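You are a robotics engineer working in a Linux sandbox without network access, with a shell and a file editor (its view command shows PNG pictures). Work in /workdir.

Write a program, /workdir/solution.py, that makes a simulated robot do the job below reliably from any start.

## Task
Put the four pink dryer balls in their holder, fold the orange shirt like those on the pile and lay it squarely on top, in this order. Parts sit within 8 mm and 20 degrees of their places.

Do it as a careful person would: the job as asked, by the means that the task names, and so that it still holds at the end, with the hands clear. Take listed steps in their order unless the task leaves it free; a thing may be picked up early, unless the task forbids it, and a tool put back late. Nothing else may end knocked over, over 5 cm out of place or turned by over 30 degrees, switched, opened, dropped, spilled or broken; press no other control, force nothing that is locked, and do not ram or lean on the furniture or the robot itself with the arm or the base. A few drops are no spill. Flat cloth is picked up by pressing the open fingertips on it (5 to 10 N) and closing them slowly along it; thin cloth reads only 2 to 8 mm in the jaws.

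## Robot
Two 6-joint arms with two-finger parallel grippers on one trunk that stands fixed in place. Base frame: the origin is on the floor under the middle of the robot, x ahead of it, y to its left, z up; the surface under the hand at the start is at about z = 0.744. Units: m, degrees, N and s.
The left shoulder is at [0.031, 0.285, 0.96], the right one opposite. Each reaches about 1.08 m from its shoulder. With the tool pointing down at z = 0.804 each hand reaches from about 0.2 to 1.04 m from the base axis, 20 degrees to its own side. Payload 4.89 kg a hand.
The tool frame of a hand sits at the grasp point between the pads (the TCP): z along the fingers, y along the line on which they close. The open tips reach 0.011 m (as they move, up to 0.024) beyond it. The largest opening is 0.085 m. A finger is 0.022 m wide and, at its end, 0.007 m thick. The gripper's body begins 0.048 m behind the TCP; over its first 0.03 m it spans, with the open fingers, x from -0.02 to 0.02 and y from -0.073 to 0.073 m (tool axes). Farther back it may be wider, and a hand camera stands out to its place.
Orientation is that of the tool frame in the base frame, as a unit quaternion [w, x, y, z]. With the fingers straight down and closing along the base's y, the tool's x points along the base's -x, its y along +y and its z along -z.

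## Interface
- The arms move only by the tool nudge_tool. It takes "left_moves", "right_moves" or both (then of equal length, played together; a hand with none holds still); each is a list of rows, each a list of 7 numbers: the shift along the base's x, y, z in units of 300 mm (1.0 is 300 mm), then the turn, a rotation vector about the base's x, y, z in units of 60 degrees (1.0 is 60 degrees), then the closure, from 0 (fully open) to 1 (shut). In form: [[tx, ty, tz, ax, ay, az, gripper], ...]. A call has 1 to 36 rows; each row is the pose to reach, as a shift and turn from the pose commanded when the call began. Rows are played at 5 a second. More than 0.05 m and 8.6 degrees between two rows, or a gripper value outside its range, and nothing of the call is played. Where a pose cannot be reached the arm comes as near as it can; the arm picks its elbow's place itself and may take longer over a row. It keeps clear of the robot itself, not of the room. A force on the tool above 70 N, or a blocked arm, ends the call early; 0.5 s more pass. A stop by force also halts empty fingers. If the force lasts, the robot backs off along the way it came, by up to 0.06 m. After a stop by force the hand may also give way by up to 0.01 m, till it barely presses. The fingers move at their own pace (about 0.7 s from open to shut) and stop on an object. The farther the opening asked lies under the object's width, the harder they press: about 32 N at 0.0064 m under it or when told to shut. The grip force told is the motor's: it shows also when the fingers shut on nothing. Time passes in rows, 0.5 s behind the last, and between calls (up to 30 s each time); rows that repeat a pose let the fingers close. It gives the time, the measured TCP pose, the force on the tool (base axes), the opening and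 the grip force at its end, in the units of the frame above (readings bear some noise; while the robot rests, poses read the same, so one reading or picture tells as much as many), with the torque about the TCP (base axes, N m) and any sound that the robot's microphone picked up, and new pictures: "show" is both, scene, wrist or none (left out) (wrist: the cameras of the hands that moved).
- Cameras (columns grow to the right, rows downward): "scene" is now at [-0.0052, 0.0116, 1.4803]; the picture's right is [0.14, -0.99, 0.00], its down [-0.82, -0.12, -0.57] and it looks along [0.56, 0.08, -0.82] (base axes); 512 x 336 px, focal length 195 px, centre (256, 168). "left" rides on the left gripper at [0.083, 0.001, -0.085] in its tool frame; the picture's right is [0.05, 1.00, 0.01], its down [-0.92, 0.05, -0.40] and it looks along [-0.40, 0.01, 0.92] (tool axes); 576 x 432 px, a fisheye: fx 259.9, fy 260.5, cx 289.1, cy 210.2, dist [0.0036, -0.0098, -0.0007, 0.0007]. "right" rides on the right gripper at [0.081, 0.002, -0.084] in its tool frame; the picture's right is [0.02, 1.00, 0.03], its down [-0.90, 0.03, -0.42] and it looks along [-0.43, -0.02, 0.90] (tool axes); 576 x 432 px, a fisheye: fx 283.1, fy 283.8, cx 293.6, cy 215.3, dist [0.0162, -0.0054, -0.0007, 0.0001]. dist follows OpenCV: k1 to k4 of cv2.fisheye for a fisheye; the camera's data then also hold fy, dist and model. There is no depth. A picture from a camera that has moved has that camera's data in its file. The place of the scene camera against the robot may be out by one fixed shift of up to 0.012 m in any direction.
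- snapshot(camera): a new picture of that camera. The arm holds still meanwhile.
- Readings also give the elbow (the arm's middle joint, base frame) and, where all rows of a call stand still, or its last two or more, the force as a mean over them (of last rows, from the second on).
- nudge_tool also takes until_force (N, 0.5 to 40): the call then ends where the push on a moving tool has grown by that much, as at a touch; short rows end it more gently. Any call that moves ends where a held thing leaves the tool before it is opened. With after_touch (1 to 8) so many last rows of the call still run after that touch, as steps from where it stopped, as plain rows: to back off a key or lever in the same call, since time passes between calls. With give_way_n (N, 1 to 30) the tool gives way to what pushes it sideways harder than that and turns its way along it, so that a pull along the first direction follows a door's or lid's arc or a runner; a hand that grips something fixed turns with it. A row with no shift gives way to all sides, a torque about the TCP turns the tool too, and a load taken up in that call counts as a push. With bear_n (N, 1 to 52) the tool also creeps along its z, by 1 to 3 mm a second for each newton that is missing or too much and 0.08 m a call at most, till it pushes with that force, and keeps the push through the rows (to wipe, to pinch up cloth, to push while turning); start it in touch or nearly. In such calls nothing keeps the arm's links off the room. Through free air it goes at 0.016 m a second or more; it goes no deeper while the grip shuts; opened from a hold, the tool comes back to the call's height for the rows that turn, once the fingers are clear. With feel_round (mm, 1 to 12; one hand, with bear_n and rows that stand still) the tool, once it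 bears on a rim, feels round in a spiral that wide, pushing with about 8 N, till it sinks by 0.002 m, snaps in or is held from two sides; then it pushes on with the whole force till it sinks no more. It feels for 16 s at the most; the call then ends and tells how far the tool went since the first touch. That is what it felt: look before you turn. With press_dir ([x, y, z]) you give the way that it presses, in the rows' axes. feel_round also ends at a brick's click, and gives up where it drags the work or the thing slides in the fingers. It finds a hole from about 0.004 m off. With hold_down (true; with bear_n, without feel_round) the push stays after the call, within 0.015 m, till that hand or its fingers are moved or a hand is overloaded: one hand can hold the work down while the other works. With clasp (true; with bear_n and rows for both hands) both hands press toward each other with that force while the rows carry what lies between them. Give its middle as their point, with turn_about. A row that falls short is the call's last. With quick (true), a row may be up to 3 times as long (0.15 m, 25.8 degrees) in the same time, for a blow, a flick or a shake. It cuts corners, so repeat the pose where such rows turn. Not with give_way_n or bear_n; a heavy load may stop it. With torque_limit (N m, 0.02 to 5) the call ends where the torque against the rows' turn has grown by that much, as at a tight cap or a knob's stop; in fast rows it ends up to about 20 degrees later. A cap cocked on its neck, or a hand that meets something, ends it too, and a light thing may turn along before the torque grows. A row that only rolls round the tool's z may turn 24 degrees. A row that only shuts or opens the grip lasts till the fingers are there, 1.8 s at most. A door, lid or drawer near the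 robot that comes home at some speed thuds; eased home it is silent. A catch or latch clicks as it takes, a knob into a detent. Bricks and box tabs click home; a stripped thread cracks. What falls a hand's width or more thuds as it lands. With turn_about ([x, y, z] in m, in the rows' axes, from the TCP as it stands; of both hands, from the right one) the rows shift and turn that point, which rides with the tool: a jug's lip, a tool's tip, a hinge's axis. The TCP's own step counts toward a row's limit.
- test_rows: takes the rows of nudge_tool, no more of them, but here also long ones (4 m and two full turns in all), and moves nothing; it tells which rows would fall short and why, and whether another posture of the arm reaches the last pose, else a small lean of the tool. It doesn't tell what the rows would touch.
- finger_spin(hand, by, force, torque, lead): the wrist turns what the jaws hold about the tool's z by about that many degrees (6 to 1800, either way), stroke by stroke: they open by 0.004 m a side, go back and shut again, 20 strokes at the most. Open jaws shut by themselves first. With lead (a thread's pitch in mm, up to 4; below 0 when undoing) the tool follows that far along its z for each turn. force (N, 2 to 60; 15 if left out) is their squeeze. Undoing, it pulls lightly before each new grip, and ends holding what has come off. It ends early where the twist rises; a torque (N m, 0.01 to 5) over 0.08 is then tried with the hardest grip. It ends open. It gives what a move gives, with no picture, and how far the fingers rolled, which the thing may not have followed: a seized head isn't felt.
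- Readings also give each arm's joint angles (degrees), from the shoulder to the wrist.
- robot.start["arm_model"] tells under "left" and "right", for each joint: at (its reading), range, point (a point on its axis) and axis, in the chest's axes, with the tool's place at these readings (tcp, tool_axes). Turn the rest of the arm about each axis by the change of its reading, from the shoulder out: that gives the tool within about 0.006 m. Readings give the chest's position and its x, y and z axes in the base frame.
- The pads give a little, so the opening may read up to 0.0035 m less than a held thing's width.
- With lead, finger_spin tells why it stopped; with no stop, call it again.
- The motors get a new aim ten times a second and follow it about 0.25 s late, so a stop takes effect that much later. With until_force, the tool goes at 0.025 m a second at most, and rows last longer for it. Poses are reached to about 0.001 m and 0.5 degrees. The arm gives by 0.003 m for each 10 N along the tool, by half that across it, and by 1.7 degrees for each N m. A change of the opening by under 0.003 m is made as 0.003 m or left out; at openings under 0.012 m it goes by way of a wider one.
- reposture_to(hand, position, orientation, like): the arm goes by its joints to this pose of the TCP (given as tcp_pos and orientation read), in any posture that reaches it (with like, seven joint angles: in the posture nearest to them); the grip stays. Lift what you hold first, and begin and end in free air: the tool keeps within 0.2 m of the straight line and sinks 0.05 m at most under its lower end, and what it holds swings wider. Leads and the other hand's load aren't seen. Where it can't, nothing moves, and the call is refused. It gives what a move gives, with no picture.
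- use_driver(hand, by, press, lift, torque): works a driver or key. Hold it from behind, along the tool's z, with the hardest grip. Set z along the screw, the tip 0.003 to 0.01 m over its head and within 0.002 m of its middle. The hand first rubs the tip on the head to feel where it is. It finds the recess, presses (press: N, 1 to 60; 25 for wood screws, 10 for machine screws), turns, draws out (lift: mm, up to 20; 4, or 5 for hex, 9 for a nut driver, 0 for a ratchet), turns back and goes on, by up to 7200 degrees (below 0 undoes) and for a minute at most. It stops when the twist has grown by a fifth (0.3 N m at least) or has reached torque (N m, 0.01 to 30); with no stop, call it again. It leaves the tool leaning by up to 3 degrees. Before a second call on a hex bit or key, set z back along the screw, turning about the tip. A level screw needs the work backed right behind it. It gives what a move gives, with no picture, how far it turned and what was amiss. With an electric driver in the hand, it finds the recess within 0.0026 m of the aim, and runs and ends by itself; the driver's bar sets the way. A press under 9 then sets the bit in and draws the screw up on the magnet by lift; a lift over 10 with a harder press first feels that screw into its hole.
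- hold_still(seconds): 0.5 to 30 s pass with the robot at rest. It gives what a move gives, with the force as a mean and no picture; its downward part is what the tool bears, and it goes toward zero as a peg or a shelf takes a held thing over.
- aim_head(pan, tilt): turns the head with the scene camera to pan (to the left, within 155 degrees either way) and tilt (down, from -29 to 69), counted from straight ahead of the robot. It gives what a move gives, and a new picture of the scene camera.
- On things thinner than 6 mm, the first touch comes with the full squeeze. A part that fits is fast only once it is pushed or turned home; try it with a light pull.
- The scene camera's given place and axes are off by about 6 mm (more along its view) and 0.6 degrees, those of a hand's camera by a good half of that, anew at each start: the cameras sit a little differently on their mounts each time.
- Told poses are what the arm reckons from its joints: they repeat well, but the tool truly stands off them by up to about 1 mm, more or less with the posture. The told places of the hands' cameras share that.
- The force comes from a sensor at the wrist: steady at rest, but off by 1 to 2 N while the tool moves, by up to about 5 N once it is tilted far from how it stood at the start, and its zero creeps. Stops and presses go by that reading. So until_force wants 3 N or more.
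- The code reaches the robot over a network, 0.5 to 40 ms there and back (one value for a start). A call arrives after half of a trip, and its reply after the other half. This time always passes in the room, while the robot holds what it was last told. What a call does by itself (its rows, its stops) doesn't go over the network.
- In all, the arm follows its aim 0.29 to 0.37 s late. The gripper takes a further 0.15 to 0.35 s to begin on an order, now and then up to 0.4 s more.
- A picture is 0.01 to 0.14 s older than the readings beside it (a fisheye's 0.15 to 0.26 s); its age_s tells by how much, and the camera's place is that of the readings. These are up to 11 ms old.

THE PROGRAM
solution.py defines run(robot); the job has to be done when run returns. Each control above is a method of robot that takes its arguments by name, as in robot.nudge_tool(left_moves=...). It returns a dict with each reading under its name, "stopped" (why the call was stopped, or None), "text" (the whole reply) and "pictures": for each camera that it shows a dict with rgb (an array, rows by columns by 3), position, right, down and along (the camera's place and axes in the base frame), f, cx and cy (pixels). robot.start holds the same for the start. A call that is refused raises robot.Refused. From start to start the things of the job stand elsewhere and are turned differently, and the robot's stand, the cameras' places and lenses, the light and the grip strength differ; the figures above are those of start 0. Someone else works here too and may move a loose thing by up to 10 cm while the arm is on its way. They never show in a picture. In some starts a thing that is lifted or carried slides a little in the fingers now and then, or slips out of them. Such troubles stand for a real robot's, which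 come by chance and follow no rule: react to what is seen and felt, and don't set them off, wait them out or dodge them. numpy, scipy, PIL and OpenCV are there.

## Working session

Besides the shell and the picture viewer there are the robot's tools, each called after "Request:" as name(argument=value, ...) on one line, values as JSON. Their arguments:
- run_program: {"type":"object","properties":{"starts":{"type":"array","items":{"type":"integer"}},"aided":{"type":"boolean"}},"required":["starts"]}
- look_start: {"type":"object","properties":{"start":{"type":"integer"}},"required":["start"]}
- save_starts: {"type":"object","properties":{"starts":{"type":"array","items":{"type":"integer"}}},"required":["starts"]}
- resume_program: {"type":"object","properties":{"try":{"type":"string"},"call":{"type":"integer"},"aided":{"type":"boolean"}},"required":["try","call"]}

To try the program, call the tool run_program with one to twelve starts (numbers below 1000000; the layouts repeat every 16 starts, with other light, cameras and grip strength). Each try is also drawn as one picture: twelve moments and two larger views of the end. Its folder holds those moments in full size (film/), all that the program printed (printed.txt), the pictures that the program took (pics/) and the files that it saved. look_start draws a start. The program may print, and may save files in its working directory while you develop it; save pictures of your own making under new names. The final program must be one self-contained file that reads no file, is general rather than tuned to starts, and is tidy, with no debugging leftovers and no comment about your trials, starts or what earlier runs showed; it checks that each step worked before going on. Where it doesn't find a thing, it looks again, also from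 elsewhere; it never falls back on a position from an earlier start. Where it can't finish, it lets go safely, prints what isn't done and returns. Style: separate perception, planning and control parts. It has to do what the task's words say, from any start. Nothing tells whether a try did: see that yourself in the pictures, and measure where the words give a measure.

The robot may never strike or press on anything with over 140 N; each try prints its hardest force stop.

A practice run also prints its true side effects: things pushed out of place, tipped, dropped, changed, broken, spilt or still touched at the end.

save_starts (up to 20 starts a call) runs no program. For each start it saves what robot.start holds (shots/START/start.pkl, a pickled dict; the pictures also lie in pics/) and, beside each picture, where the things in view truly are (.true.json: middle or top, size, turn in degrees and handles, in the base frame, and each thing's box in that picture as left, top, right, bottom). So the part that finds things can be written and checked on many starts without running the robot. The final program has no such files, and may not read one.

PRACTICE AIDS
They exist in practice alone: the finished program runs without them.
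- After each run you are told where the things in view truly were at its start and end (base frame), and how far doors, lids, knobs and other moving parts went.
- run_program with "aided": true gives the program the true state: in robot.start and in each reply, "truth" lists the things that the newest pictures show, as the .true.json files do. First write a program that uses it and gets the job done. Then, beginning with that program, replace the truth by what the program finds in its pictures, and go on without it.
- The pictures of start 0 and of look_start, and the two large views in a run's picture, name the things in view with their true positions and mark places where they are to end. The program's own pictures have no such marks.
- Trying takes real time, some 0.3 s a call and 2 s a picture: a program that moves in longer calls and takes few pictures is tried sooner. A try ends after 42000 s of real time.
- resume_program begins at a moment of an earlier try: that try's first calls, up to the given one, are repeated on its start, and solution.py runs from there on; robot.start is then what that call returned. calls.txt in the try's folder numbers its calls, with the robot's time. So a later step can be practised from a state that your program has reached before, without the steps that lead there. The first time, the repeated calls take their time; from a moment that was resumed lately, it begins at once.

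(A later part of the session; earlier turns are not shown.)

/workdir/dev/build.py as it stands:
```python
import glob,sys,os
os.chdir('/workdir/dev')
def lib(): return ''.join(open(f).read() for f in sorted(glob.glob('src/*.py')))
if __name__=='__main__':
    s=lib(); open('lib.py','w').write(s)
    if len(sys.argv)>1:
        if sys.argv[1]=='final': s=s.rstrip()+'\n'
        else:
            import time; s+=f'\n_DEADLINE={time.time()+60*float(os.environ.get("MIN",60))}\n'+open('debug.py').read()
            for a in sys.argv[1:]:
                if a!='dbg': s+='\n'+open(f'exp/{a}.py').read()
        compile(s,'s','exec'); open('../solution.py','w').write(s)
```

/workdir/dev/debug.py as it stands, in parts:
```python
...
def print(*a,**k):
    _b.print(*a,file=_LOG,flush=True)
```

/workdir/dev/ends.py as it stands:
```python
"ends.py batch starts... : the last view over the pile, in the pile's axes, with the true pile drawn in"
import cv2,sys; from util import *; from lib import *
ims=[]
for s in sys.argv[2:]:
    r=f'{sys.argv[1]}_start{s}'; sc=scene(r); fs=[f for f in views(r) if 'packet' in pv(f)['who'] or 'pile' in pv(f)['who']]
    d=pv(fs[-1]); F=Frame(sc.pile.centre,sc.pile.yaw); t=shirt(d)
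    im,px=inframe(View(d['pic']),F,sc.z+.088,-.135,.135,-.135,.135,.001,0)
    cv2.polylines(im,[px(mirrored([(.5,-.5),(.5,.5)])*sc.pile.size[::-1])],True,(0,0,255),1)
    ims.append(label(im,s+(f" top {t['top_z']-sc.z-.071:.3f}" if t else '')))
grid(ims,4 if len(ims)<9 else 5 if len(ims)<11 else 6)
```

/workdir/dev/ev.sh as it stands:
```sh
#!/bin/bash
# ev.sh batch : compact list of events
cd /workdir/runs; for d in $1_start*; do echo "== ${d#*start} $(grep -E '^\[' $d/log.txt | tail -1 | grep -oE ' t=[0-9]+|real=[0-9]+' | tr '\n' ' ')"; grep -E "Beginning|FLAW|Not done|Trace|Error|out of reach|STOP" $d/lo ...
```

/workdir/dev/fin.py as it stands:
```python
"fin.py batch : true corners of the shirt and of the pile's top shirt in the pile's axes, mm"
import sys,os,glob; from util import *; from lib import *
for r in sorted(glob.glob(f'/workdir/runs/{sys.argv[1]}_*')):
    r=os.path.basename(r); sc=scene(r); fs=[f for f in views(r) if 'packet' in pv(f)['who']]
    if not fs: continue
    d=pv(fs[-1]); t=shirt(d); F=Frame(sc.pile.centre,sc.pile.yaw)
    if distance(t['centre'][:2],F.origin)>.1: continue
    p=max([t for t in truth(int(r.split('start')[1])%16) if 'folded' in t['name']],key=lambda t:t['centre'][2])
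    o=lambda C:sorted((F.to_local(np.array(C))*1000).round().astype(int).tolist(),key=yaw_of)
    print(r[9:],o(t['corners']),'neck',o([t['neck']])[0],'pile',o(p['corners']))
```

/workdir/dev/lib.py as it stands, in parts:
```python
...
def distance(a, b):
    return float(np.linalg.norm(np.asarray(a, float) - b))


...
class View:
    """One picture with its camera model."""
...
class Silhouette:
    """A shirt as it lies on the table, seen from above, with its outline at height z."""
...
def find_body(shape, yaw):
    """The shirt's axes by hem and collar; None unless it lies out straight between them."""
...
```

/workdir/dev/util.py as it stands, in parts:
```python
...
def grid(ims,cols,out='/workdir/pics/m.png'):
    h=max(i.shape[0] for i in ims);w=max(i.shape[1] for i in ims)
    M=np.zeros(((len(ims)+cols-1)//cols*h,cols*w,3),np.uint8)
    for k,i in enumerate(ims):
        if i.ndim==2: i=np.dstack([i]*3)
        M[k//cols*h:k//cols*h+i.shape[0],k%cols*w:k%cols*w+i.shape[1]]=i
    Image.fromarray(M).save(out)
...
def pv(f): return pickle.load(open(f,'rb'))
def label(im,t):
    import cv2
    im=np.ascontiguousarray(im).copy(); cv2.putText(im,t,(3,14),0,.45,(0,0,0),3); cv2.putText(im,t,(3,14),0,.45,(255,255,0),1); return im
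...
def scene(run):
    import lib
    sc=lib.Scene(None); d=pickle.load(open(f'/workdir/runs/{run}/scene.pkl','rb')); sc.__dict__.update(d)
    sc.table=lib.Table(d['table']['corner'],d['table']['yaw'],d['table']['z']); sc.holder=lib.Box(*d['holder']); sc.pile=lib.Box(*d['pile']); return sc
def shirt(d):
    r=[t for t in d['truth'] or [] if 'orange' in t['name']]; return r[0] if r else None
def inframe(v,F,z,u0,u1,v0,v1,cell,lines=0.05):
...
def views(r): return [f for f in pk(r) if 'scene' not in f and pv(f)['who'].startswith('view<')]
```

```bash
cd /workdir/dev; grep -E '^\[' ../runs/014_start35/log.txt | awk '{split($2,a,"<"); k=a[1]"<"a[2]; for(i=1;i<=NF;i++){if($i~/^dt=/)dt=substr($i,4); if($i~/^real=/)re=substr($i,6)}; if(!(k in T))o[n++]=k; T[k]+=dt; R[k]+=re-p; p=re; C[k]++} END{for(i=0;i<n;i++)printf "%s n=%d t=%.0f real=%d\n",o[i],C[o[i]],T[o[i]],R[o[i]]}'; nproc; uptime
```

```text
overview<survey n=1 t=2 real=1
_feel_height<survey n=2 t=5 real=9
touch_down<_feel_height n=1 t=3 real=2
_pick<_stow n=20 t=35 real=41
_empty_cells<_put_in_holder n=8 t=14 real=16
_put_in_holder<_stow n=12 t=18 real=27
_let_go<_put_in_holder n=4 t=10 real=9
_empty_cells<run n=1 t=1 real=1
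view<look_at_pile n=2 t=4 real=5
view<_find_shirt n=1 t=3 real=4
_grab_heap<_take_body_with n=2 t=5 real=117
face<_take_cuffs n=1 t=1 real=53
_hang<_take_cuffs n=2 t=6 real=299
_take_lowest_point<_take_cuffs n=4 t=11 real=350
release<_take_lowest_point n=1 t=2 real=35
pinch<_take_lowest_point n=2 t=10 real=221
_lay_by_cuffs<run n=3 t=11 real=383
release<_lay_by_cuffs n=1 t=2 real=45
view<silhouette n=5 t=12 real=9
pinch<_lay_by_hem n=1 t=10 real=213
_lay_by_hem<run n=2 t=10 real=228
release<_lay_by_hem n=1 t=7 real=160
pinch<_swing_out n=1 t=6 real=80
_swing_out<_spread_sleeves n=1 t=3 real=107
release<_swing_out n=1 t=3 real=55
view<run n=1 t=2 real=3
pinch<_fold_side n=2 t=14 real=321
_fold_side<run n=2 t=15 real=470
release<_fold_side n=2 t=3 real=79
pinch<_fold_hem_corner n=1 t=4 real=88
_fold_hem_corner<run n=1 t=2 real=61
release<_fold_hem_corner n=1 t=2 real=34
scoop<_fold_in_half n=4 t=17 real=295
_fold_in_half<run n=2 t=9 real=195
view<packet n=2 t=4 real=4
scoop<_carry n=5 t=20 real=400
_carry<run n=3 t=16 real=511
2
 20:20:26 up  9:34,  0 users,  load average: 0.06, 0.05, 0.00
```

```bash
cd /workdir/dev; MIN=150 python3 build.py pre full; rm -rf src_015; cp -r src src_015
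```

```text
(no output)
```

Request:
run_program(starts=[48,49,51,52,54,55,56,58,60,61,63,65], aided=true)

```text
start 48: the program ran to its end; ended at 311 s after 150 calls; force stops 0; side effects: none; picture: runs/015_start48/film.png
truly, at the start (base frame, m): ball holder middle [0.684, -0.283, 0.757], turned -80.0 degrees; dryer ball middle [0.582, -0.088, 0.768], turned -127.0 degrees; dryer ball middle [0.403, -0.247, 0.768], turned 171.0 degrees; dryer ball middle [0.496, 0.024, 0.768], turned -160.0 degrees; dryer ball middle [0.658, -0.06, 0.768], turned -97.0 degrees; orange toddler shirt middle [0.428, 0.218, 0.768], its own corners (two of the hem, then the upper outer ends) [[0.349, 0.179, 0.746], [0.334, 0.252, 0.747], [0.42, 0.305, 0.747], [0.494, 0.202, 0.745]], the middle of its top edge [0.468, 0.296, 0.76], 20% lying open; folded toddler shirt middle [0.486, -0.468, 0.804]; folded toddler shirt middle [0.491, -0.464, 0.78]; folded toddler shirt middle [0.482, -0.465, 0.756]
truly, at the end (base frame, m): ball holder middle [0.684, -0.283, 0.757], turned -80.0 degrees; dryer ball middle [0.711, -0.246, 0.774], turned 176.0 degrees; dryer ball middle [0.65, -0.256, 0.773], turned 133.0 degrees; dryer ball middle [0.664, -0.317, 0.773], turned 135.0 degrees; dryer ball middle [0.718, -0.302, 0.772], turned -151.0 degrees; orange toddler shirt middle [0.471, -0.454, 0.835], its own corners (two of the hem, then the upper outer ends) [[0.501, -0.414, 0.837], [0.437, -0.475, 0.836], [0.48, -0.494, 0.825], [0.5, -0.461, 0.833]], the middle of its top edge [0.538, -0.516, 0.83], 19% lying open; folded toddler shirt middle [0.486, -0.468, 0.803]; folded toddler shirt middle [0.491, -0.464, 0.779]; folded toddler shirt middle [0.482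, -0.465, 0.756]; dryer sheets box middle [0.986, -0.49, 0.789], turned -72.0 degrees; linen water bottle middle [0.959, -0.654, 0.829], turned -85.0 degrees

start 49: the program ran to its end; ended at 356 s after 166 calls; force stops 0; side effects: none; picture: runs/015_start49/film.png
truly, at the start (base frame, m): ball holder middle [0.713, -0.719, 0.749], turned 107.0 degrees; dryer ball middle [0.573, -0.56, 0.761], turned -115.0 degrees; dryer ball middle [0.373, -0.556, 0.761], turned 138.0 degrees; dryer ball middle [0.481, -0.599, 0.761], turned -22.0 degrees; dryer ball middle [0.409, -0.36, 0.761], turned -51.0 degrees; orange toddler shirt middle [0.709, -0.17, 0.76], its own corners (two of the hem, then the upper outer ends) [[0.644, -0.11, 0.738], [0.707, -0.07, 0.739], [0.787, -0.132, 0.739], [0.717, -0.237, 0.738]], the middle of its top edge [0.796, -0.181, 0.752], 20% lying open; folded toddler shirt middle [0.274, -0.743, 0.796]; folded toddler shirt middle [0.28, -0.741, 0.772]; folded toddler shirt middle [0.271, -0.739, 0.748]
truly, at the end (base frame, m): ball holder middle [0.713, -0.719, 0.749], turned 107.0 degrees; dryer ball middle [0.753, -0.737, 0.765], turned -119.0 degrees; dryer ball middle [0.696, -0.756, 0.765], turned -167.0 degrees; dryer ball middle [0.735, -0.686, 0.765], turned -13.0 degrees; dryer ball middle [0.681, -0.702, 0.765], turned -76.0 degrees; orange toddler shirt middle [0.263, -0.724, 0.827], its own corners (two of the hem, then the upper outer ends) [[0.265, -0.666, 0.826], [0.244, -0.762, 0.821], [0.236, -0.764, 0.827], [0.314, -0.755, 0.831]], the middle of its top edge [0.301, -0.807, 0.835], 19% lying open; dryer sheets box middle [0.601, -1.116, 0.777], turned -94.0 degrees

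start 51: the program ran to its end; ended at 646 s after 269 calls; force stops 0; side effects: none; picture: runs/015_start51/film.png
truly, at the start (base frame, m): ball holder middle [0.83, -0.195, 0.745], turned 117.0 degrees; dryer ball middle [0.606, 0.072, 0.757], turned 41.0 degrees; dryer ball middle [0.518, 0.143, 0.757], turned -152.0 degrees; dryer ball middle [0.754, -0.04, 0.757], turned 53.0 degrees; dryer ball middle [0.46, -0.062, 0.757], turned -132.0 degrees; orange toddler shirt middle [0.44, 0.441, 0.755], its own corners (two of the hem, then the upper outer ends) [[0.357, 0.41, 0.734], [0.349, 0.484, 0.735], [0.441, 0.528, 0.734], [0.503, 0.418, 0.733]], the middle of its top edge [0.488, 0.514, 0.747], 20% lying open; folded toddler shirt middle [0.558, -0.23, 0.792]; folded toddler shirt middle [0.564, -0.228, 0.767]; folded toddler shirt middle [0.555, -0.226, 0.744]
truly, at the end (base frame, m): ball holder middle [0.836, -0.199, 0.745], turned 116.0 degrees; dryer ball middle [0.846, -0.157, 0.761], turned 0.0 degrees; dryer ball middle [0.795, -0.187, 0.761], turned 153.0 degrees; dryer ball middle [0.873, -0.211, 0.761], turned 20.0 degrees; dryer ball middle [0.82, -0.241, 0.761], turned -166.0 degrees; orange toddler shirt middle [0.558, -0.215, 0.821], its own corners (two of the hem, then the upper outer ends) [[0.598, -0.199, 0.819], [0.563, -0.256, 0.816], [0.55, -0.281, 0.822], [0.595, -0.232, 0.816]], the middle of its top edge [0.61, -0.281, 0.808], 20% lying open; dryer sheets box middle [1.073, -0.281, 0.771], turned -123.0 degrees; linen water bottle middle [1.044, -0.436, 0.824], turned -127.0 degrees; folded toddler shirt middle [0.558, -0.231, 0.79]; folded toddler shirt middle [0.564, -0.228, 0.766]; folded toddler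 shirt middle [0.556, -0.226, 0.743]

start 52: the program ran to its end; ended at 799 s after 320 calls; force stops 0; side effects: none; picture: runs/015_start52/film.png
truly, at the start (base frame, m): ball holder middle [0.969, -0.306, 0.761], turned -117.0 degrees; dryer ball middle [0.683, -0.09, 0.773], turned -77.0 degrees; dryer ball middle [0.778, -0.165, 0.773], turned -97.0 degrees; dryer ball middle [0.918, -0.032, 0.773], turned 178.0 degrees; dryer ball middle [0.773, -0.07, 0.773], turned -17.0 degrees; orange toddler shirt middle [0.71, 0.249, 0.771], its own corners (two of the hem, then the upper outer ends) [[0.622, 0.24, 0.75], [0.634, 0.314, 0.751], [0.733, 0.333, 0.751], [0.766, 0.211, 0.749]], the middle of its top edge [0.776, 0.307, 0.764], 20% lying open; folded toddler shirt middle [0.669, -0.382, 0.808]; folded toddler shirt middle [0.674, -0.379, 0.783]; folded toddler shirt middle [0.666, -0.378, 0.76]
truly, at the end (base frame, m): ball holder middle [0.969, -0.306, 0.761], turned -117.0 degrees; dryer ball middle [0.926, -0.322, 0.777], turned -80.0 degrees; dryer ball middle [1.008, -0.292, 0.777], turned -46.0 degrees; dryer ball middle [0.979, -0.346, 0.777], turned 175.0 degrees; dryer ball middle [0.96, -0.267, 0.777], turned -17.0 degrees; orange toddler shirt middle [0.65, -0.372, 0.837], its own corners (two of the hem, then the upper outer ends) [[0.704, -0.368, 0.835], [0.673, -0.35, 0.838], [0.652, -0.437, 0.829], [0.697, -0.409, 0.831]], the middle of its top edge [0.7, -0.447, 0.835], 20% lying open; dryer sheets box middle [1.19, -0.479, 0.791], turned -101.0 degrees; folded toddler shirt middle [0.669, -0.382, 0.806]; folded toddler shirt middle [0.674, -0.379, 0.783]; folded toddler shirt middle [0.666, -0.378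, 0.759]; linen water bottle middle [1.158, -0.606, 0.832], turned -36.0 degrees

start 54: the program ran to its end; ended at 358 s after 161 calls; force stops 0; side effects: none; picture: runs/015_start54/film.png
truly, at the start (base frame, m): ball holder middle [0.731, -0.235, 0.751], turned -97.0 degrees; dryer ball middle [0.556, -0.114, 0.762], turned 97.0 degrees; dryer ball middle [0.586, -0.024, 0.762], turned 163.0 degrees; dryer ball middle [0.488, -0.012, 0.762], turned -6.0 degrees; dryer ball middle [0.347, -0.155, 0.762], turned -15.0 degrees; orange toddler shirt middle [0.373, 0.31, 0.762], its own corners (two of the hem, then the upper outer ends) [[0.292, 0.274, 0.741], [0.281, 0.348, 0.742], [0.369, 0.397, 0.741], [0.438, 0.29, 0.74]], the middle of its top edge [0.417, 0.385, 0.755], 20% lying open; folded toddler shirt middle [0.394, -0.337, 0.799]; folded toddler shirt middle [0.393, -0.331, 0.774]; folded toddler shirt middle [0.39, -0.339, 0.751]
truly, at the end (base frame, m): ball holder middle [0.731, -0.235, 0.751], turned -97.0 degrees; dryer ball middle [0.759, -0.211, 0.766], turned 79.0 degrees; dryer ball middle [0.754, -0.263, 0.766], turned 169.0 degrees; dryer ball middle [0.711, -0.201, 0.766], turned 0.0 degrees; dryer ball middle [0.699, -0.255, 0.766], turned -29.0 degrees; orange toddler shirt middle [0.382, -0.348, 0.827], its own corners (two of the hem, then the upper outer ends) [[0.42, -0.33, 0.815], [0.405, -0.36, 0.815], [0.44, -0.363, 0.815], [0.424, -0.281, 0.829]], the middle of its top edge [0.473, -0.317, 0.819], 21% lying open; dryer sheets box middle [0.907, -0.478, 0.78], turned -105.0 degrees; folded toddler shirt middle [0.395, -0.337, 0.797]; folded toddler shirt middle [0.393, -0.331, 0.774]; folded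 toddler shirt middle [0.39, -0.339, 0.75]

start 55: the program ran to its end; ended at 343 s after 152 calls; force stops 0; side effects: none; picture: runs/015_start55/film.png
truly, at the start (base frame, m): ball holder middle [0.724, -0.264, 0.756], turned -169.0 degrees; dryer ball middle [0.691, -0.062, 0.767], turned -5.0 degrees; dryer ball middle [0.638, 0.041, 0.767], turned 153.0 degrees; dryer ball middle [0.571, -0.085, 0.767], turned -133.0 degrees; dryer ball middle [0.392, -0.091, 0.767], turned 54.0 degrees; orange toddler shirt middle [0.468, 0.377, 0.766], its own corners (two of the hem, then the upper outer ends) [[0.398, 0.323, 0.745], [0.369, 0.392, 0.746], [0.444, 0.46, 0.745], [0.536, 0.373, 0.744]], the middle of its top edge [0.493, 0.461, 0.758], 20% lying open; folded toddler shirt middle [0.517, -0.346, 0.803]; folded toddler shirt middle [0.523, -0.343, 0.778]; folded toddler shirt middle [0.514, -0.342, 0.755]
truly, at the end (base frame, m): ball holder middle [0.724, -0.264, 0.756], turned -169.0 degrees; dryer ball middle [0.745, -0.23, 0.771], turned -41.0 degrees; dryer ball middle [0.689, -0.245, 0.771], turned 98.0 degrees; dryer ball middle [0.758, -0.289, 0.771], turned 173.0 degrees; dryer ball middle [0.701, -0.297, 0.771], turned -5.0 degrees; orange toddler shirt middle [0.493, -0.333, 0.832], its own corners (two of the hem, then the upper outer ends) [[0.524, -0.325, 0.822], [0.451, -0.361, 0.825], [0.477, -0.391, 0.829], [0.564, -0.35, 0.829]], the middle of its top edge [0.551, -0.415, 0.818], 20% lying open; folded toddler shirt middle [0.517, -0.347, 0.801]; folded toddler shirt middle [0.523, -0.343, 0.777]; folded toddler shirt middle [0.514, -0.342, 0.754]; dryer sheets box middle [1.073, -0.391, 0.788], turned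 -130.0 degrees; linen water bottle middle [1.096, -0.543, 0.839], turned -82.0 degrees

start 56: the program ran to its end; ended at 344 s after 153 calls; force stops 0; side effects: none; picture: runs/015_start56/film.png
truly, at the start (base frame, m): ball holder middle [0.824, -0.499, 0.75], turned -24.0 degrees; dryer ball middle [0.657, -0.349, 0.763], turned 97.0 degrees; dryer ball middle [0.607, -0.296, 0.763], turned -33.0 degrees; dryer ball middle [0.463, -0.311, 0.763], turned -7.0 degrees; dryer ball middle [0.851, -0.298, 0.763], turned -106.0 degrees; orange toddler shirt middle [0.549, 0.108, 0.759], its own corners (two of the hem, then the upper outer ends) [[0.461, 0.115, 0.738], [0.485, 0.185, 0.739], [0.586, 0.187, 0.738], [0.597, 0.061, 0.737]], the middle of its top edge [0.624, 0.155, 0.752], 20% lying open; folded toddler shirt middle [0.495, -0.55, 0.796]; folded toddler shirt middle [0.493, -0.544, 0.771]; folded toddler shirt middle [0.49, -0.552, 0.748]
truly, at the end (base frame, m): ball holder middle [0.824, -0.498, 0.75], turned -24.0 degrees; dryer ball middle [0.84, -0.541, 0.767], turned 129.0 degrees; dryer ball middle [0.811, -0.454, 0.767], turned -19.0 degrees; dryer ball middle [0.784, -0.517, 0.767], turned 18.0 degrees; dryer ball middle [0.867, -0.48, 0.768], turned -92.0 degrees; orange toddler shirt middle [0.465, -0.568, 0.826], its own corners (two of the hem, then the upper outer ends) [[0.463, -0.537, 0.823], [0.488, -0.586, 0.817], [0.535, -0.58, 0.826], [0.489, -0.51, 0.809]], the middle of its top edge [0.555, -0.515, 0.81], 20% lying open; dryer sheets box middle [0.987, -0.709, 0.781], turned -108.0 degrees; linen water bottle middle [0.935, -0.874, 0.821], turned -127.0 degrees; folded toddler shirt middle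 [0.495, -0.55, 0.794]; folded toddler shirt middle [0.493, -0.544, 0.771]; folded toddler shirt middle [0.49, -0.552, 0.747]

start 58: the program ran to its end; ended at 335 s after 152 calls; force stops 0; side effects: none; picture: runs/015_start58/film.png
truly, at the start (base frame, m): ball holder middle [0.953, -0.386, 0.75], turned 41.0 degrees; dryer ball middle [0.736, 0.025, 0.762], turned -5.0 degrees; dryer ball middle [0.825, -0.167, 0.762], turned -126.0 degrees; dryer ball middle [0.727, -0.095, 0.762], turned -161.0 degrees; dryer ball middle [0.452, -0.058, 0.762], turned 140.0 degrees; orange toddler shirt middle [0.651, 0.229, 0.76], its own corners (two of the hem, then the upper outer ends) [[0.572, 0.188, 0.739], [0.556, 0.261, 0.74], [0.641, 0.315, 0.739], [0.717, 0.214, 0.738]], the middle of its top edge [0.69, 0.308, 0.752], 20% lying open; folded toddler shirt middle [0.582, -0.39, 0.797]; folded toddler shirt middle [0.579, -0.384, 0.772]; folded toddler shirt middle [0.578, -0.392, 0.749]
truly, at the end (base frame, m): ball holder middle [0.953, -0.385, 0.75], turned 41.0 degrees; dryer ball middle [0.949, -0.431, 0.766], turned -36.0 degrees; dryer ball middle [0.998, -0.389, 0.766], turned -136.0 degrees; dryer ball middle [0.958, -0.339, 0.766], turned 174.0 degrees; dryer ball middle [0.908, -0.385, 0.766], turned 103.0 degrees; orange toddler shirt middle [0.562, -0.398, 0.824], its own corners (two of the hem, then the upper outer ends) [[0.584, -0.358, 0.817], [0.571, -0.45, 0.822], [0.624, -0.414, 0.814], [0.581, -0.332, 0.823]], the middle of its top edge [0.645, -0.345, 0.818], 22% lying open; dryer sheets box middle [1.121, -0.487, 0.782], turned -111.0 degrees; linen water bottle middle [1.099, -0.672, 0.83], turned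 -130.0 degrees; folded toddler shirt middle [0.582, -0.39, 0.795]; folded toddler shirt middle [0.579, -0.384, 0.771]; folded toddler shirt middle [0.578, -0.392, 0.748]

start 60: the program ran to its end; ended at 346 s after 167 calls; force stops 0; side effects: none; picture: runs/015_start60/film.png
truly, at the start (base frame, m): ball holder middle [0.984, -0.162, 0.749], turned 96.0 degrees; dryer ball middle [0.754, 0.08, 0.76], turned 12.0 degrees; dryer ball middle [0.699, 0.207, 0.76], turned 135.0 degrees; dryer ball middle [0.923, 0.145, 0.76], turned -153.0 degrees; dryer ball middle [0.835, -0.022, 0.76], turned -110.0 degrees; orange toddler shirt middle [0.621, 0.353, 0.759], its own corners (two of the hem, then the upper outer ends) [[0.534, 0.336, 0.738], [0.539, 0.411, 0.739], [0.636, 0.439, 0.738], [0.68, 0.32, 0.737]], the middle of its top edge [0.681, 0.417, 0.751], 20% lying open; folded toddler shirt middle [0.806, -0.315, 0.796]; folded toddler shirt middle [0.8, -0.314, 0.771]; folded toddler shirt middle [0.806, -0.32, 0.747]
truly, at the end (base frame, m): ball holder middle [0.984, -0.163, 0.749], turned 96.0 degrees; dryer ball middle [0.957, -0.139, 0.765], turned 34.0 degrees; dryer ball middle [0.962, -0.197, 0.765], turned 150.0 degrees; dryer ball middle [1.019, -0.193, 0.765], turned -145.0 degrees; dryer ball middle [1.013, -0.131, 0.765], turned -78.0 degrees; orange toddler shirt middle [0.803, -0.337, 0.823], its own corners (two of the hem, then the upper outer ends) [[0.771, -0.337, 0.828], [0.843, -0.349, 0.813], [0.827, -0.304, 0.813], [0.784, -0.306, 0.828]], the middle of its top edge [0.807, -0.263, 0.81], 19% lying open; folded toddler shirt middle [0.806, -0.313, 0.793]; folded toddler shirt middle [0.8, -0.313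, 0.769]; folded toddler shirt middle [0.806, -0.32, 0.747]; dryer sheets box middle [1.276, -0.244, 0.781], turned -102.0 degrees; linen water bottle middle [1.309, -0.417, 0.819], turned -10.0 degrees

start 61: the program ran to its end; ended at 333 s after 153 calls; force stops 0; side effects: none; picture: runs/015_start61/film.png
truly, at the start (base frame, m): ball holder middle [0.892, -0.342, 0.751], turned 47.0 degrees; dryer ball middle [0.728, -0.075, 0.763], turned -41.0 degrees; dryer ball middle [0.537, -0.139, 0.763], turned 103.0 degrees; dryer ball middle [0.688, -0.281, 0.763], turned 92.0 degrees; dryer ball middle [0.586, -0.248, 0.763], turned 154.0 degrees; orange toddler shirt middle [0.663, 0.139, 0.761], its own corners (two of the hem, then the upper outer ends) [[0.579, 0.111, 0.74], [0.573, 0.185, 0.741], [0.666, 0.226, 0.74], [0.725, 0.114, 0.739]], the middle of its top edge [0.713, 0.211, 0.754], 20% lying open; folded toddler shirt middle [0.515, -0.499, 0.798]; folded toddler shirt middle [0.512, -0.494, 0.773]; folded toddler shirt middle [0.511, -0.502, 0.75]
truly, at the end (base frame, m): ball holder middle [0.892, -0.342, 0.751], turned 47.0 degrees; dryer ball middle [0.889, -0.296, 0.768], turned -60.0 degrees; dryer ball middle [0.851, -0.342, 0.767], turned 83.0 degrees; dryer ball middle [0.932, -0.337, 0.767], turned 91.0 degrees; dryer ball middle [0.891, -0.379, 0.767], turned 149.0 degrees; orange toddler shirt middle [0.49, -0.535, 0.826], its own corners (two of the hem, then the upper outer ends) [[0.478, -0.511, 0.827], [0.502, -0.575, 0.819], [0.544, -0.532, 0.824], [0.507, -0.464, 0.811]], the middle of its top edge [0.573, -0.477, 0.812], 22% lying open; dryer sheets box middle [0.957, -0.704, 0.78], turned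 -102.0 degrees

start 63: the program ran to its end; ended at 376 s after 181 calls; force stops 0; side effects: none; picture: runs/015_start63/film.png
truly, at the start (base frame, m): ball holder middle [0.976, -0.068, 0.751], turned -109.0 degrees; dryer ball middle [0.911, 0.183, 0.763], turned -149.0 degrees; dryer ball middle [0.774, 0.227, 0.763], turned -154.0 degrees; dryer ball middle [0.806, 0.098, 0.763], turned -76.0 degrees; dryer ball middle [0.643, 0.293, 0.763], turned 5.0 degrees; orange toddler shirt middle [0.621, 0.543, 0.76], its own corners (two of the hem, then the upper outer ends) [[0.536, 0.52, 0.739], [0.535, 0.595, 0.74], [0.63, 0.629, 0.739], [0.682, 0.514, 0.738]], the middle of its top edge [0.677, 0.611, 0.753], 20% lying open; folded toddler shirt middle [0.643, -0.087, 0.797]; folded toddler shirt middle [0.648, -0.083, 0.772]; folded toddler shirt middle [0.64, -0.084, 0.749]
truly, at the end (base frame, m): ball holder middle [0.976, -0.068, 0.751], turned -109.0 degrees; dryer ball middle [0.992, -0.112, 0.768], turned -176.0 degrees; dryer ball middle [0.937, -0.086, 0.769], turned -167.0 degrees; dryer ball middle [1.019, -0.046, 0.768], turned -80.0 degrees; dryer ball middle [0.96, -0.03, 0.768], turned -25.0 degrees; orange toddler shirt middle [0.621, -0.067, 0.826], its own corners (two of the hem, then the upper outer ends) [[0.649, -0.041, 0.822], [0.564, -0.086, 0.822], [0.644, -0.112, 0.813], [0.679, -0.074, 0.817]], the middle of its top edge [0.695, -0.136, 0.82], 21% lying open; dryer sheets box middle [1.15, -0.219, 0.782], turned -86.0 degrees; folded toddler shirt middle [0.643, -0.087, 0.795]; folded toddler shirt middle [0.648, -0.083, 0.771]; linen water bottle middle [1.111, -0.377, 0.827], turned -113.0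 degrees; folded toddler shirt middle [0.64, -0.084, 0.748]

start 65: the program ran to its end; ended at 357 s after 161 calls; force stops 0; side effects: none; picture: runs/015_start65/film.png
truly, at the start (base frame, m): ball holder middle [0.713, -0.719, 0.749], turned 107.0 degrees; dryer ball middle [0.573, -0.56, 0.761], turned -115.0 degrees; dryer ball middle [0.373, -0.556, 0.761], turned 138.0 degrees; dryer ball middle [0.481, -0.599, 0.761], turned -22.0 degrees; dryer ball middle [0.409, -0.36, 0.761], turned -51.0 degrees; orange toddler shirt middle [0.709, -0.17, 0.76], its own corners (two of the hem, then the upper outer ends) [[0.644, -0.11, 0.738], [0.707, -0.07, 0.739], [0.787, -0.132, 0.739], [0.717, -0.237, 0.738]], the middle of its top edge [0.796, -0.181, 0.752], 20% lying open; folded toddler shirt middle [0.274, -0.743, 0.796]; folded toddler shirt middle [0.28, -0.741, 0.772]; folded toddler shirt middle [0.271, -0.739, 0.748]
truly, at the end (base frame, m): ball holder middle [0.713, -0.719, 0.749], turned 107.0 degrees; dryer ball middle [0.751, -0.735, 0.765], turned -120.0 degrees; dryer ball middle [0.691, -0.757, 0.765], turned 175.0 degrees; dryer ball middle [0.736, -0.686, 0.765], turned -12.0 degrees; dryer ball middle [0.677, -0.697, 0.765], turned -72.0 degrees; orange toddler shirt middle [0.264, -0.718, 0.827], its own corners (two of the hem, then the upper outer ends) [[0.268, -0.67, 0.815], [0.268, -0.734, 0.818], [0.257, -0.761, 0.837], [0.281, -0.744, 0.827]], the middle of its top edge [0.304, -0.789, 0.824], 16% lying open; dryer sheets box middle [0.601, -1.116, 0.777], turned -94.0 degrees
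```

```bash
cd /workdir/dev; ./ev.sh 015; python3 fin.py 015; python3 ends.py 015 48 49 51 52 54 55 56 58 60 61 63 65
```

```text
== 48  t=310 real=4454 
 fold_flaw None size (0.166,0.168) pile (0.172,0.168) out 0.006 off (0.573,-0.171) skew 3.188
 fold_flaw None size (0.161,0.169) pile (0.172,0.168) out 0.006 off (-0.002,-0.002) skew 0.660
== 49  t=356 real=5145 
 fold_flaw None size (0.165,0.176) pile (0.168,0.165) out 0.004 off (0.790,-0.186) skew 79.063
 fold_flaw None size (0.160,0.171) pile (0.168,0.164) out 0.005 off (-0.004,-0.006) skew 1.952
== 51  t=646 real=7443 
 fold_flaw the folded shirt is not of the size of those on the pile size (0.175,0.190) pile (0.170,0.165) out 0.006 off (0.374,-0.272) skew 28.525
AGAIN: the folded shirt is not of the size of those on the pile.
AGAIN: no cuff came to hang lowest.
AGAIN: the hem does not lie free.
 fold_flaw None size (0.174,0.170) pile (0.170,0.165) out 0.005 off (0.363,-0.277) skew 26.273
 fold_flaw None size (0.168,0.168) pile (0.170,0.165) out 0.004 off (0.008,0.002) skew -2.701
== 52  t=799 real=8313 
 fold_flaw the folded shirt is not of the size of those on the pile size (0.167,0.198) pile (0.173,0.169) out 0.009 off (0.439,-0.267) skew 30.953
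AGAIN: the folded shirt is not of the size of those on the pile.
 left hand out of reach: row 7 (row 7: joint 3 at its end (1 is at the shoulder); short by 0.018 m and 0.0 degrees)
AGAIN: no cuff came to hang lowest.
 fold_flaw None size (0.166,0.180) pile (0.173,0.169) out 0.007 off (0.409,-0.282) skew 30.158
 fold_flaw None size (0.169,0.178) pile (0.173,0.169) out 0.009 off (-0.012,-0.003) skew -2.696
== 54  t=357 real=4966 
 fold_flaw None size (0.171,0.180) pile (0.168,0.163) out 0.007 off (0.363,0.501) skew -50.460
 left hand out of reach: row 7 (row 7: joint 3 at its end (1 is at the shoulder); short by 0.004 m and 1.0 degrees)
 fold_flaw None size (0.167,0.173) pile (0.168,0.163) out 0.007 off (-0.004,0.001) skew 0.218
== 55  t=342 real=4806 
 fold_flaw None size (0.170,0.177) pile (0.172,0.168) out 0.006 off (0.493,-0.221) skew 24.025
 fold_flaw None size (0.171,0.172) pile (0.172,0.168) out 0.005 off (-0.006,-0.007) skew 2.176
== 56  t=344 real=4841 
 fold_flaw None size (0.169,0.183) pile (0.172,0.168) out 0.006 off (0.412,0.489) skew -27.097
 fold_flaw None size (0.174,0.176) pile (0.172,0.168) out 0.008 off (-0.003,-0.013) skew 3.238
== 58  t=334 real=4447 
 fold_flaw None size (0.171,0.192) pile (0.173,0.168) out 0.005 off (0.300,0.429) skew -54.926
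 fold_flaw None size (0.172,0.188) pile (0.174,0.168) out 0.005 off (-0.000,-0.004) skew 0.553
== 60  t=346 real=4794 
 fold_flaw None size (0.168,0.174) pile (0.171,0.166) out 0.003 off (0.011,0.487) skew -102.141
 fold_flaw None size (0.159,0.164) pile (0.171,0.166) out 0.009 off (0.003,-0.007) skew -4.960
== 61  t=333 real=4469 
 fold_flaw None size (0.171,0.191) pile (0.173,0.168) out 0.004 off (0.254,0.530) skew -43.651
 fold_flaw None size (0.170,0.182) pile (0.173,0.168) out 0.008 off (-0.011,-0.018) skew 3.304
== 63  t=376 real=4970 
 fold_flaw None size (0.172,0.175) pile (0.173,0.169) out 0.007 off (0.412,-0.111) skew 18.188
 fold_flaw None size (0.176,0.178) pile (0.173,0.169) out 0.007 off (0.003,-0.011) skew -0.967
== 65  t=357 real=5172 
 fold_flaw None size (0.170,0.170) pile (0.174,0.170) out 0.004 off (0.760,-0.189) skew 62.188
 fold_flaw None size (0.156,0.158) pile (0.174,0.170) out 0.009 off (-0.000,-0.012) skew 5.328
48 [[-83, -69], [69, -84], [78, 72], [-77, 76]] neck [-4, 74] pile [[-72, -88], [87, -85], [90, 87], [-94, 87]]
49 [[-89, -76], [69, -85], [74, 53], [-71, 71]] neck [-6, 72] pile [[-70, -89], [88, -87], [93, 85], [-91, 87]]
51 [[-75, -83], [75, -76], [80, 76], [-79, 72]] neck [15, 65] pile [[-74, -96], [84, -94], [89, 79], [-96, 80]]
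52 [[-86, -87], [74, -72], [84, 73], [-94, 72]] neck [-16, 71] pile [[-71, -91], [87, -89], [92, 84], [-93, 84]]
54 [[-85, -78], [74, -78], [62, 87], [-84, 82]] neck [-9, 83] pile [[-69, -90], [90, -86], [92, 87], [-93, 85]]
55 [[-90, -78], [71, -95], [75, 63], [-70, 75]] neck [-14, 75] pile [[-68, -93], [90, -90], [94, 82], [-90, 83]]
56 [[-93, -81], [69, -103], [59, 63], [-68, 79]] neck [2, 70] pile [[-74, -91], [84, -87], [86, 86], [-98, 85]]
58 [[-88, -79], [83, -84], [88, 71], [-79, 88]] neck [3, 80] pile [[-72, -89], [87, -86], [89, 87], [-95, 87]]
60 [[-65, -80], [82, -65], [66, 70], [-82, 82]] neck [3, 57] pile [[-67, -87], [91, -83], [94, 89], [-91, 88]]
61 [[-104, -87], [74, -99], [77, 46], [-85, 68]] neck [-18, 62] pile [[-69, -91], [89, -88], [92, 85], [-92, 85]]
63 [[-80, -94], [83, -91], [80, 62], [-83, 65]] neck [-8, 73] pile [[-73, -90], [85, -86], [89, 86], [-96, 87]]
65 [[-83, -68], [62, -88], [66, 47], [-46, 76]] neck [4, 61] pile [[-71, -86], [88, -84], [92, 88], [-91, 91]]
```

View /workdir/pics/m.png

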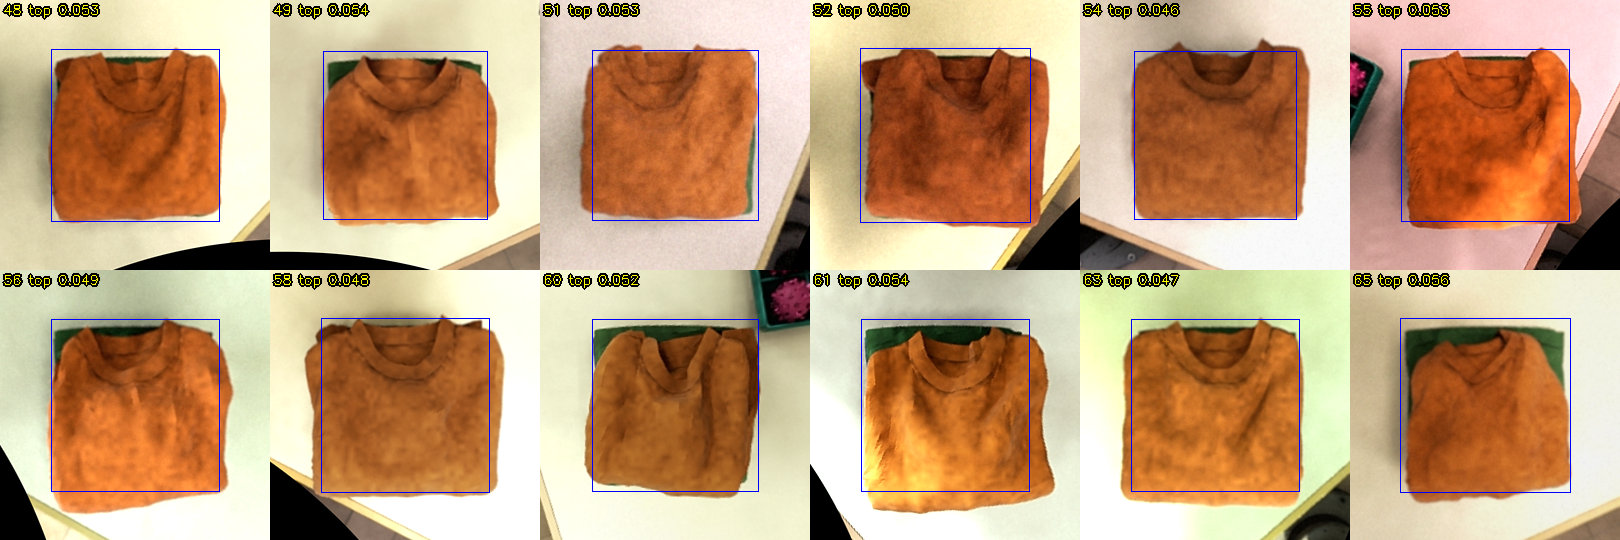

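```bash
cd /workdir/runs; ls 015_start48/film; python3 - <<'E'
from PIL import Image
im=Image.open('/workdir/runs/015_start48/film.png'); print(im.size)
import glob
for f in sorted(glob.glob('/workdir/runs/015_start48/film/*.png'))[-3:]: print(f,Image.open(f).size)
E
```

```text
00_0s.png
01_12s.png
02_36s.png
03_54s.png
04_70s.png
05_96s.png
06_106s.png
07_136s.png
08_173s.png
09_212s.png
10_273s.png
11_311s.png
(1280, 1000)
/workdir/runs/015_start48/film/09_212s.png (640, 400)
/workdir/runs/015_start48/film/10_273s.png (640, 400)
/workdir/runs/015_start48/film/11_311s.png (640, 400)
```

View /workdir/runs/015_start48/film.png

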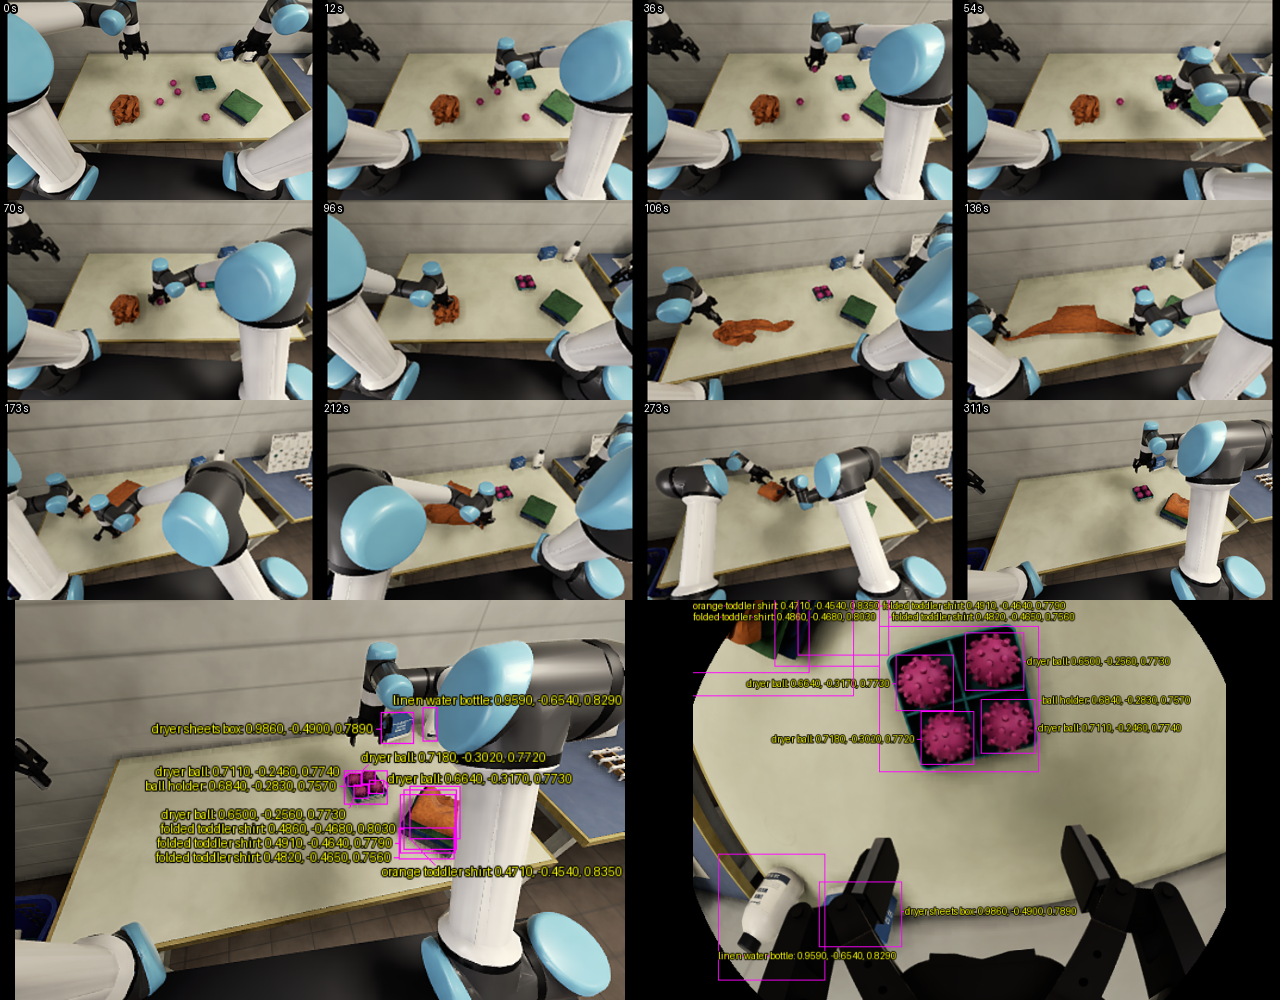

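```bash
cd /workdir/dev; cat > side.py <<'E'
"side.py batch : last wrist picture (holder check) and first pile look, cropped about the pile"
import cv2,sys,os; from util import *; from lib import *
ims=[]
for r in sorted(glob.glob(f'/workdir/runs/{sys.argv[1]}_*')):
    im=np.array(Image.open(sorted(glob.glob(r+'/film/*'))[-1]).convert('RGB')); h=cv2.cvtColor(im,cv2.COLOR_RGB2HSV)
    m=cv2.morphologyEx(((h[...,0]<16)&(h[...,0]>4)&(h[...,1]>150)).astype(np.uint8),cv2.MORPH_OPEN,np.ones((4,4)))
    if not m.any(): continue
    y,x=np.median(np.argwhere(m),0).astype(int)
    ims.append(label(cv2.resize(im[max(y-30,0):y+45,max(x-45,0):x+45],None,fx=3.5,fy=3.5,interpolation=cv2.INTER_CUBIC),r[-2:]))
grid(ims,4)
E
python3 side.py 015; python3 - <<'E'
from util import *; from lib import *
import os
for b in ('012','015'):
  for r in sorted(glob.glob(f'/workdir/runs/{b}_*')):
    r=os.path.basename(r); sc=scene(r); o=[]
    for f in views(r):
        d=pv(f); t=shirt(d)
        if t and ('packet' in d['who'] or 'silhouette<run' in d['who'] or '_flat' in d['who']):
            base=sc.z+(0.071 if distance(t['centre'][:2],sc.pile.centre)<.08 else 0)
            o.append(f"{d['who'].split('<')[2][:5] if 'sil' in d['who'] else 'P'}:{(t['top_z']-base)*1000:.0f}/{(t['centre'][2]-base)*1000:.0f}")
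    print(r,*o)
E
```

```text
012_start16 _flat:28/7 _flat:24/6 _flat:35/7 _flat:25/5 run:45/11 run:45/11 P:48/18 _flat:34/6 _flat:26/5 run:41/11
012_start17 _flat:30/3 _flat:41/5 run:46/12 run:46/13 P:57/21 P:56/21 P:50/20
012_start20 _flat:31/7 _flat:30/6 _flat:29/6 run:47/12 run:46/12 run:46/12 P:54/18 P:48/15
012_start21 _flat:35/7 _flat:26/7 _flat:33/6 _flat:26/7 _flat:30/7 _flat:25/7 _flat:30/6 _flat:27/7 _flat:29/6 _flat:29/6 _flat:29/6
012_start22 _flat:31/7 _flat:24/4 run:34/9 run:34/9 P:45/16 P:42/15
012_start23 _flat:32/7 _flat:33/6 _flat:35/7 _flat:36/5 _flat:28/6 _flat:33/6 run:45/11 run:44/11 P:54/18 P:49/17 P:48/17 P:48/17 P:48/17 P:48/17
012_start24 _flat:34/6 _flat:24/5 run:41/10 run:42/10 P:45/16 P:42/15
012_start26 _flat:50/8 _flat:29/6 _flat:29/7 _flat:31/7 _flat:38/8 _flat:28/6 _flat:28/5 run:41/11 run:41/11 run:41/11 P:47/18 P:44/16 P:44/16 P:44/16 P:44/16 P:44/16
012_start27 _flat:39/8 _flat:32/6 _flat:32/6 run:49/13 P:57/20 P:52/19 P:52/19 P:52/19 P:52/19 P:52/19
012_start28 _flat:43/6 _flat:29/6 _flat:28/6 run:37/11 run:37/11 P:48/17 _flat:57/6 _flat:29/6
012_start29 _flat:36/7 _flat:25/6 run:40/11 run:40/11 P:43/16 P:41/16
012_start31
015_start48 _flat:36/6 _flat:25/5 run:42/12 run:41/11 P:54/20 P:53/20
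015_start49 _flat:30/7 _flat:33/6 run:45/13 run:45/13 P:59/21 P:58/21 P:54/20
015_start51 _flat:32/6 _flat:30/5 run:40/10 run:40/10 P:62/18 _flat:37/6 _flat:26/5 _flat:27/5 run:40/11 run:40/10 P:56/19 P:53/18
015_start52 _flat:30/6 _flat:30/6 run:42/10 run:42/11 P:51/18 _flat:30/6 _flat:31/6 _flat:26/6 _flat:27/6 _flat:29/5 _flat:32/6 _flat:31/6 _flat:33/6 run:46/11 P:55/20 P:50/18
015_start54 _flat:39/8 _flat:35/9 _flat:33/7 run:43/13 P:53/21 P:46/18
015_start55 _flat:31/7 _flat:25/5 run:43/11 run:41/11 P:56/20 P:53/19
015_start56 _flat:34/7 _flat:25/5 run:39/11 run:39/11 P:47/18 P:49/19
015_start58 _flat:30/7 _flat:26/5 run:39/10 run:39/11 P:49/17 P:48/16
015_start60 _flat:37/6 _flat:27/5 _flat:27/5 run:44/11 run:44/11 P:57/20 P:52/17
015_start61 _flat:32/7 _flat:24/5 run:34/10 run:34/11 P:55/19 P:54/18
015_start63 _flat:28/5 _flat:35/6 _flat:24/5 _flat:23/5 run:47/11 run:44/11 P:49/19 P:47/18
015_start65 _flat:32/3 _flat:32/6 run:46/12 run:46/12 P:63/21 P:61/21 P:56/20
```

View /workdir/pics/m.png

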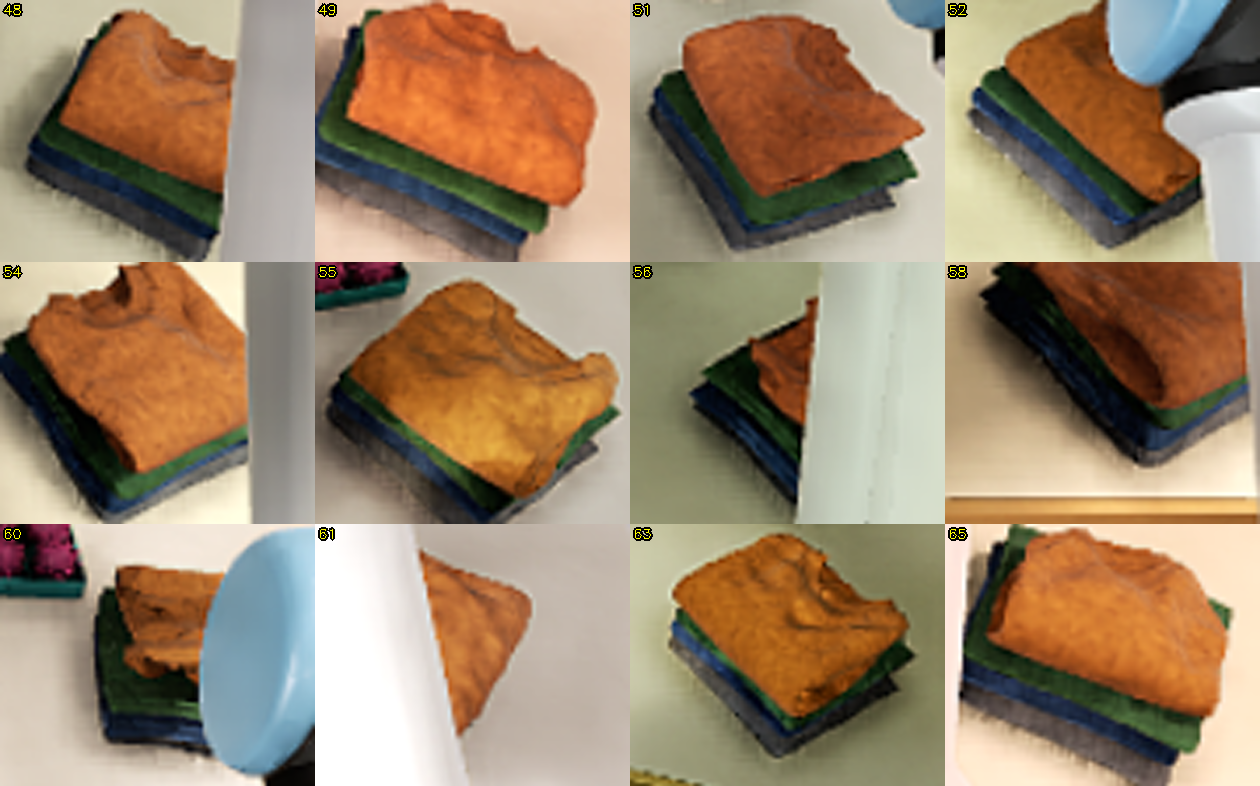

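```bash
cd /workdir/dev; cat > t19.py <<'E'
"t19.py 012s22 ... : flat / strip / packet of the last attempt"
import cv2,sys; from util import *; from lib import *
ims=[]
for a in sys.argv[1:]:
    r=a.replace('s','_start'); sc=scene(r); fs=[f for f in views(r) if 'silhouette' in pv(f)['who'] or 'packet' in pv(f)['who']]
    W=[pv(f)['who'] for f in fs]
    pi=[i for i,w in enumerate(W) if 'packet' in w and 'silh' in W[i-1]][-1]; sp=[i for i in range(pi) if '_flat' in W[i]][-1]
    v=View(pv(fs[sp])['pic']); G=find_body(Silhouette(v,sc.table,v.pos[:2],sc.z+.004),-15)
    row=[]
    for f,z,w,v0 in ((fs[pi-1],.016,.105,-.2),(fs[pi],.022,.105,-.2)):
        d=pv(f); im,px=inframe(View(d['pic']),G,sc.z+z,-w,w,v0,.21,.0012,0.04); t=shirt(d)
        row.append(label(im,a+(f" {(t['top_z']-sc.z)*1000:.0f}/{(t['centre'][2]-sc.z)*1000:.0f}" if t else '')))
    fl=inframe(v,G,sc.z+.004,-.42,.42,-.2,.21,.0048,0)[0]; row[1][-fl.shape[0]:,:fl.shape[1]]=fl[:,:row[1].shape[1]]
    ims.append(np.hstack(row))
grid(ims,4)
E
python3 t19.py 012s22 012s24 012s26 012s29 015s56 015s58 015s63 014s44 015s48 015s55 015s60 015s61; diff <(sed -n '/^def side_fold_path/,/^class Grip/p' src_012/22_plan_shirt.py) <(sed -n '/^def side_fold_path/,/^class Grip/p' src/22_plan_shirt.py); grep -n "SLEEVE_CREASE =" src_012/*.py
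```

```text
6c6,7
<     across = np.array([2 * half - start[0], start[1]])
---
>     straight = ARMPIT + distance(start, ARMPIT) * unit(CUFF - ARMPIT)
>     across = np.array([2 * half - straight[0], ACROSS_V])
16c17
< class Grip(namedtuple("Grip", "place inward camera_side slew", defaults=(0.0,))):
---
> class Grip(namedtuple("Grip", "place depth inward camera_side slew", defaults=(0.0,))):
src_012/22_plan_shirt.py:148:SLEEVE_CREASE = np.array([-0.05, 0.0]), heading(34)
```

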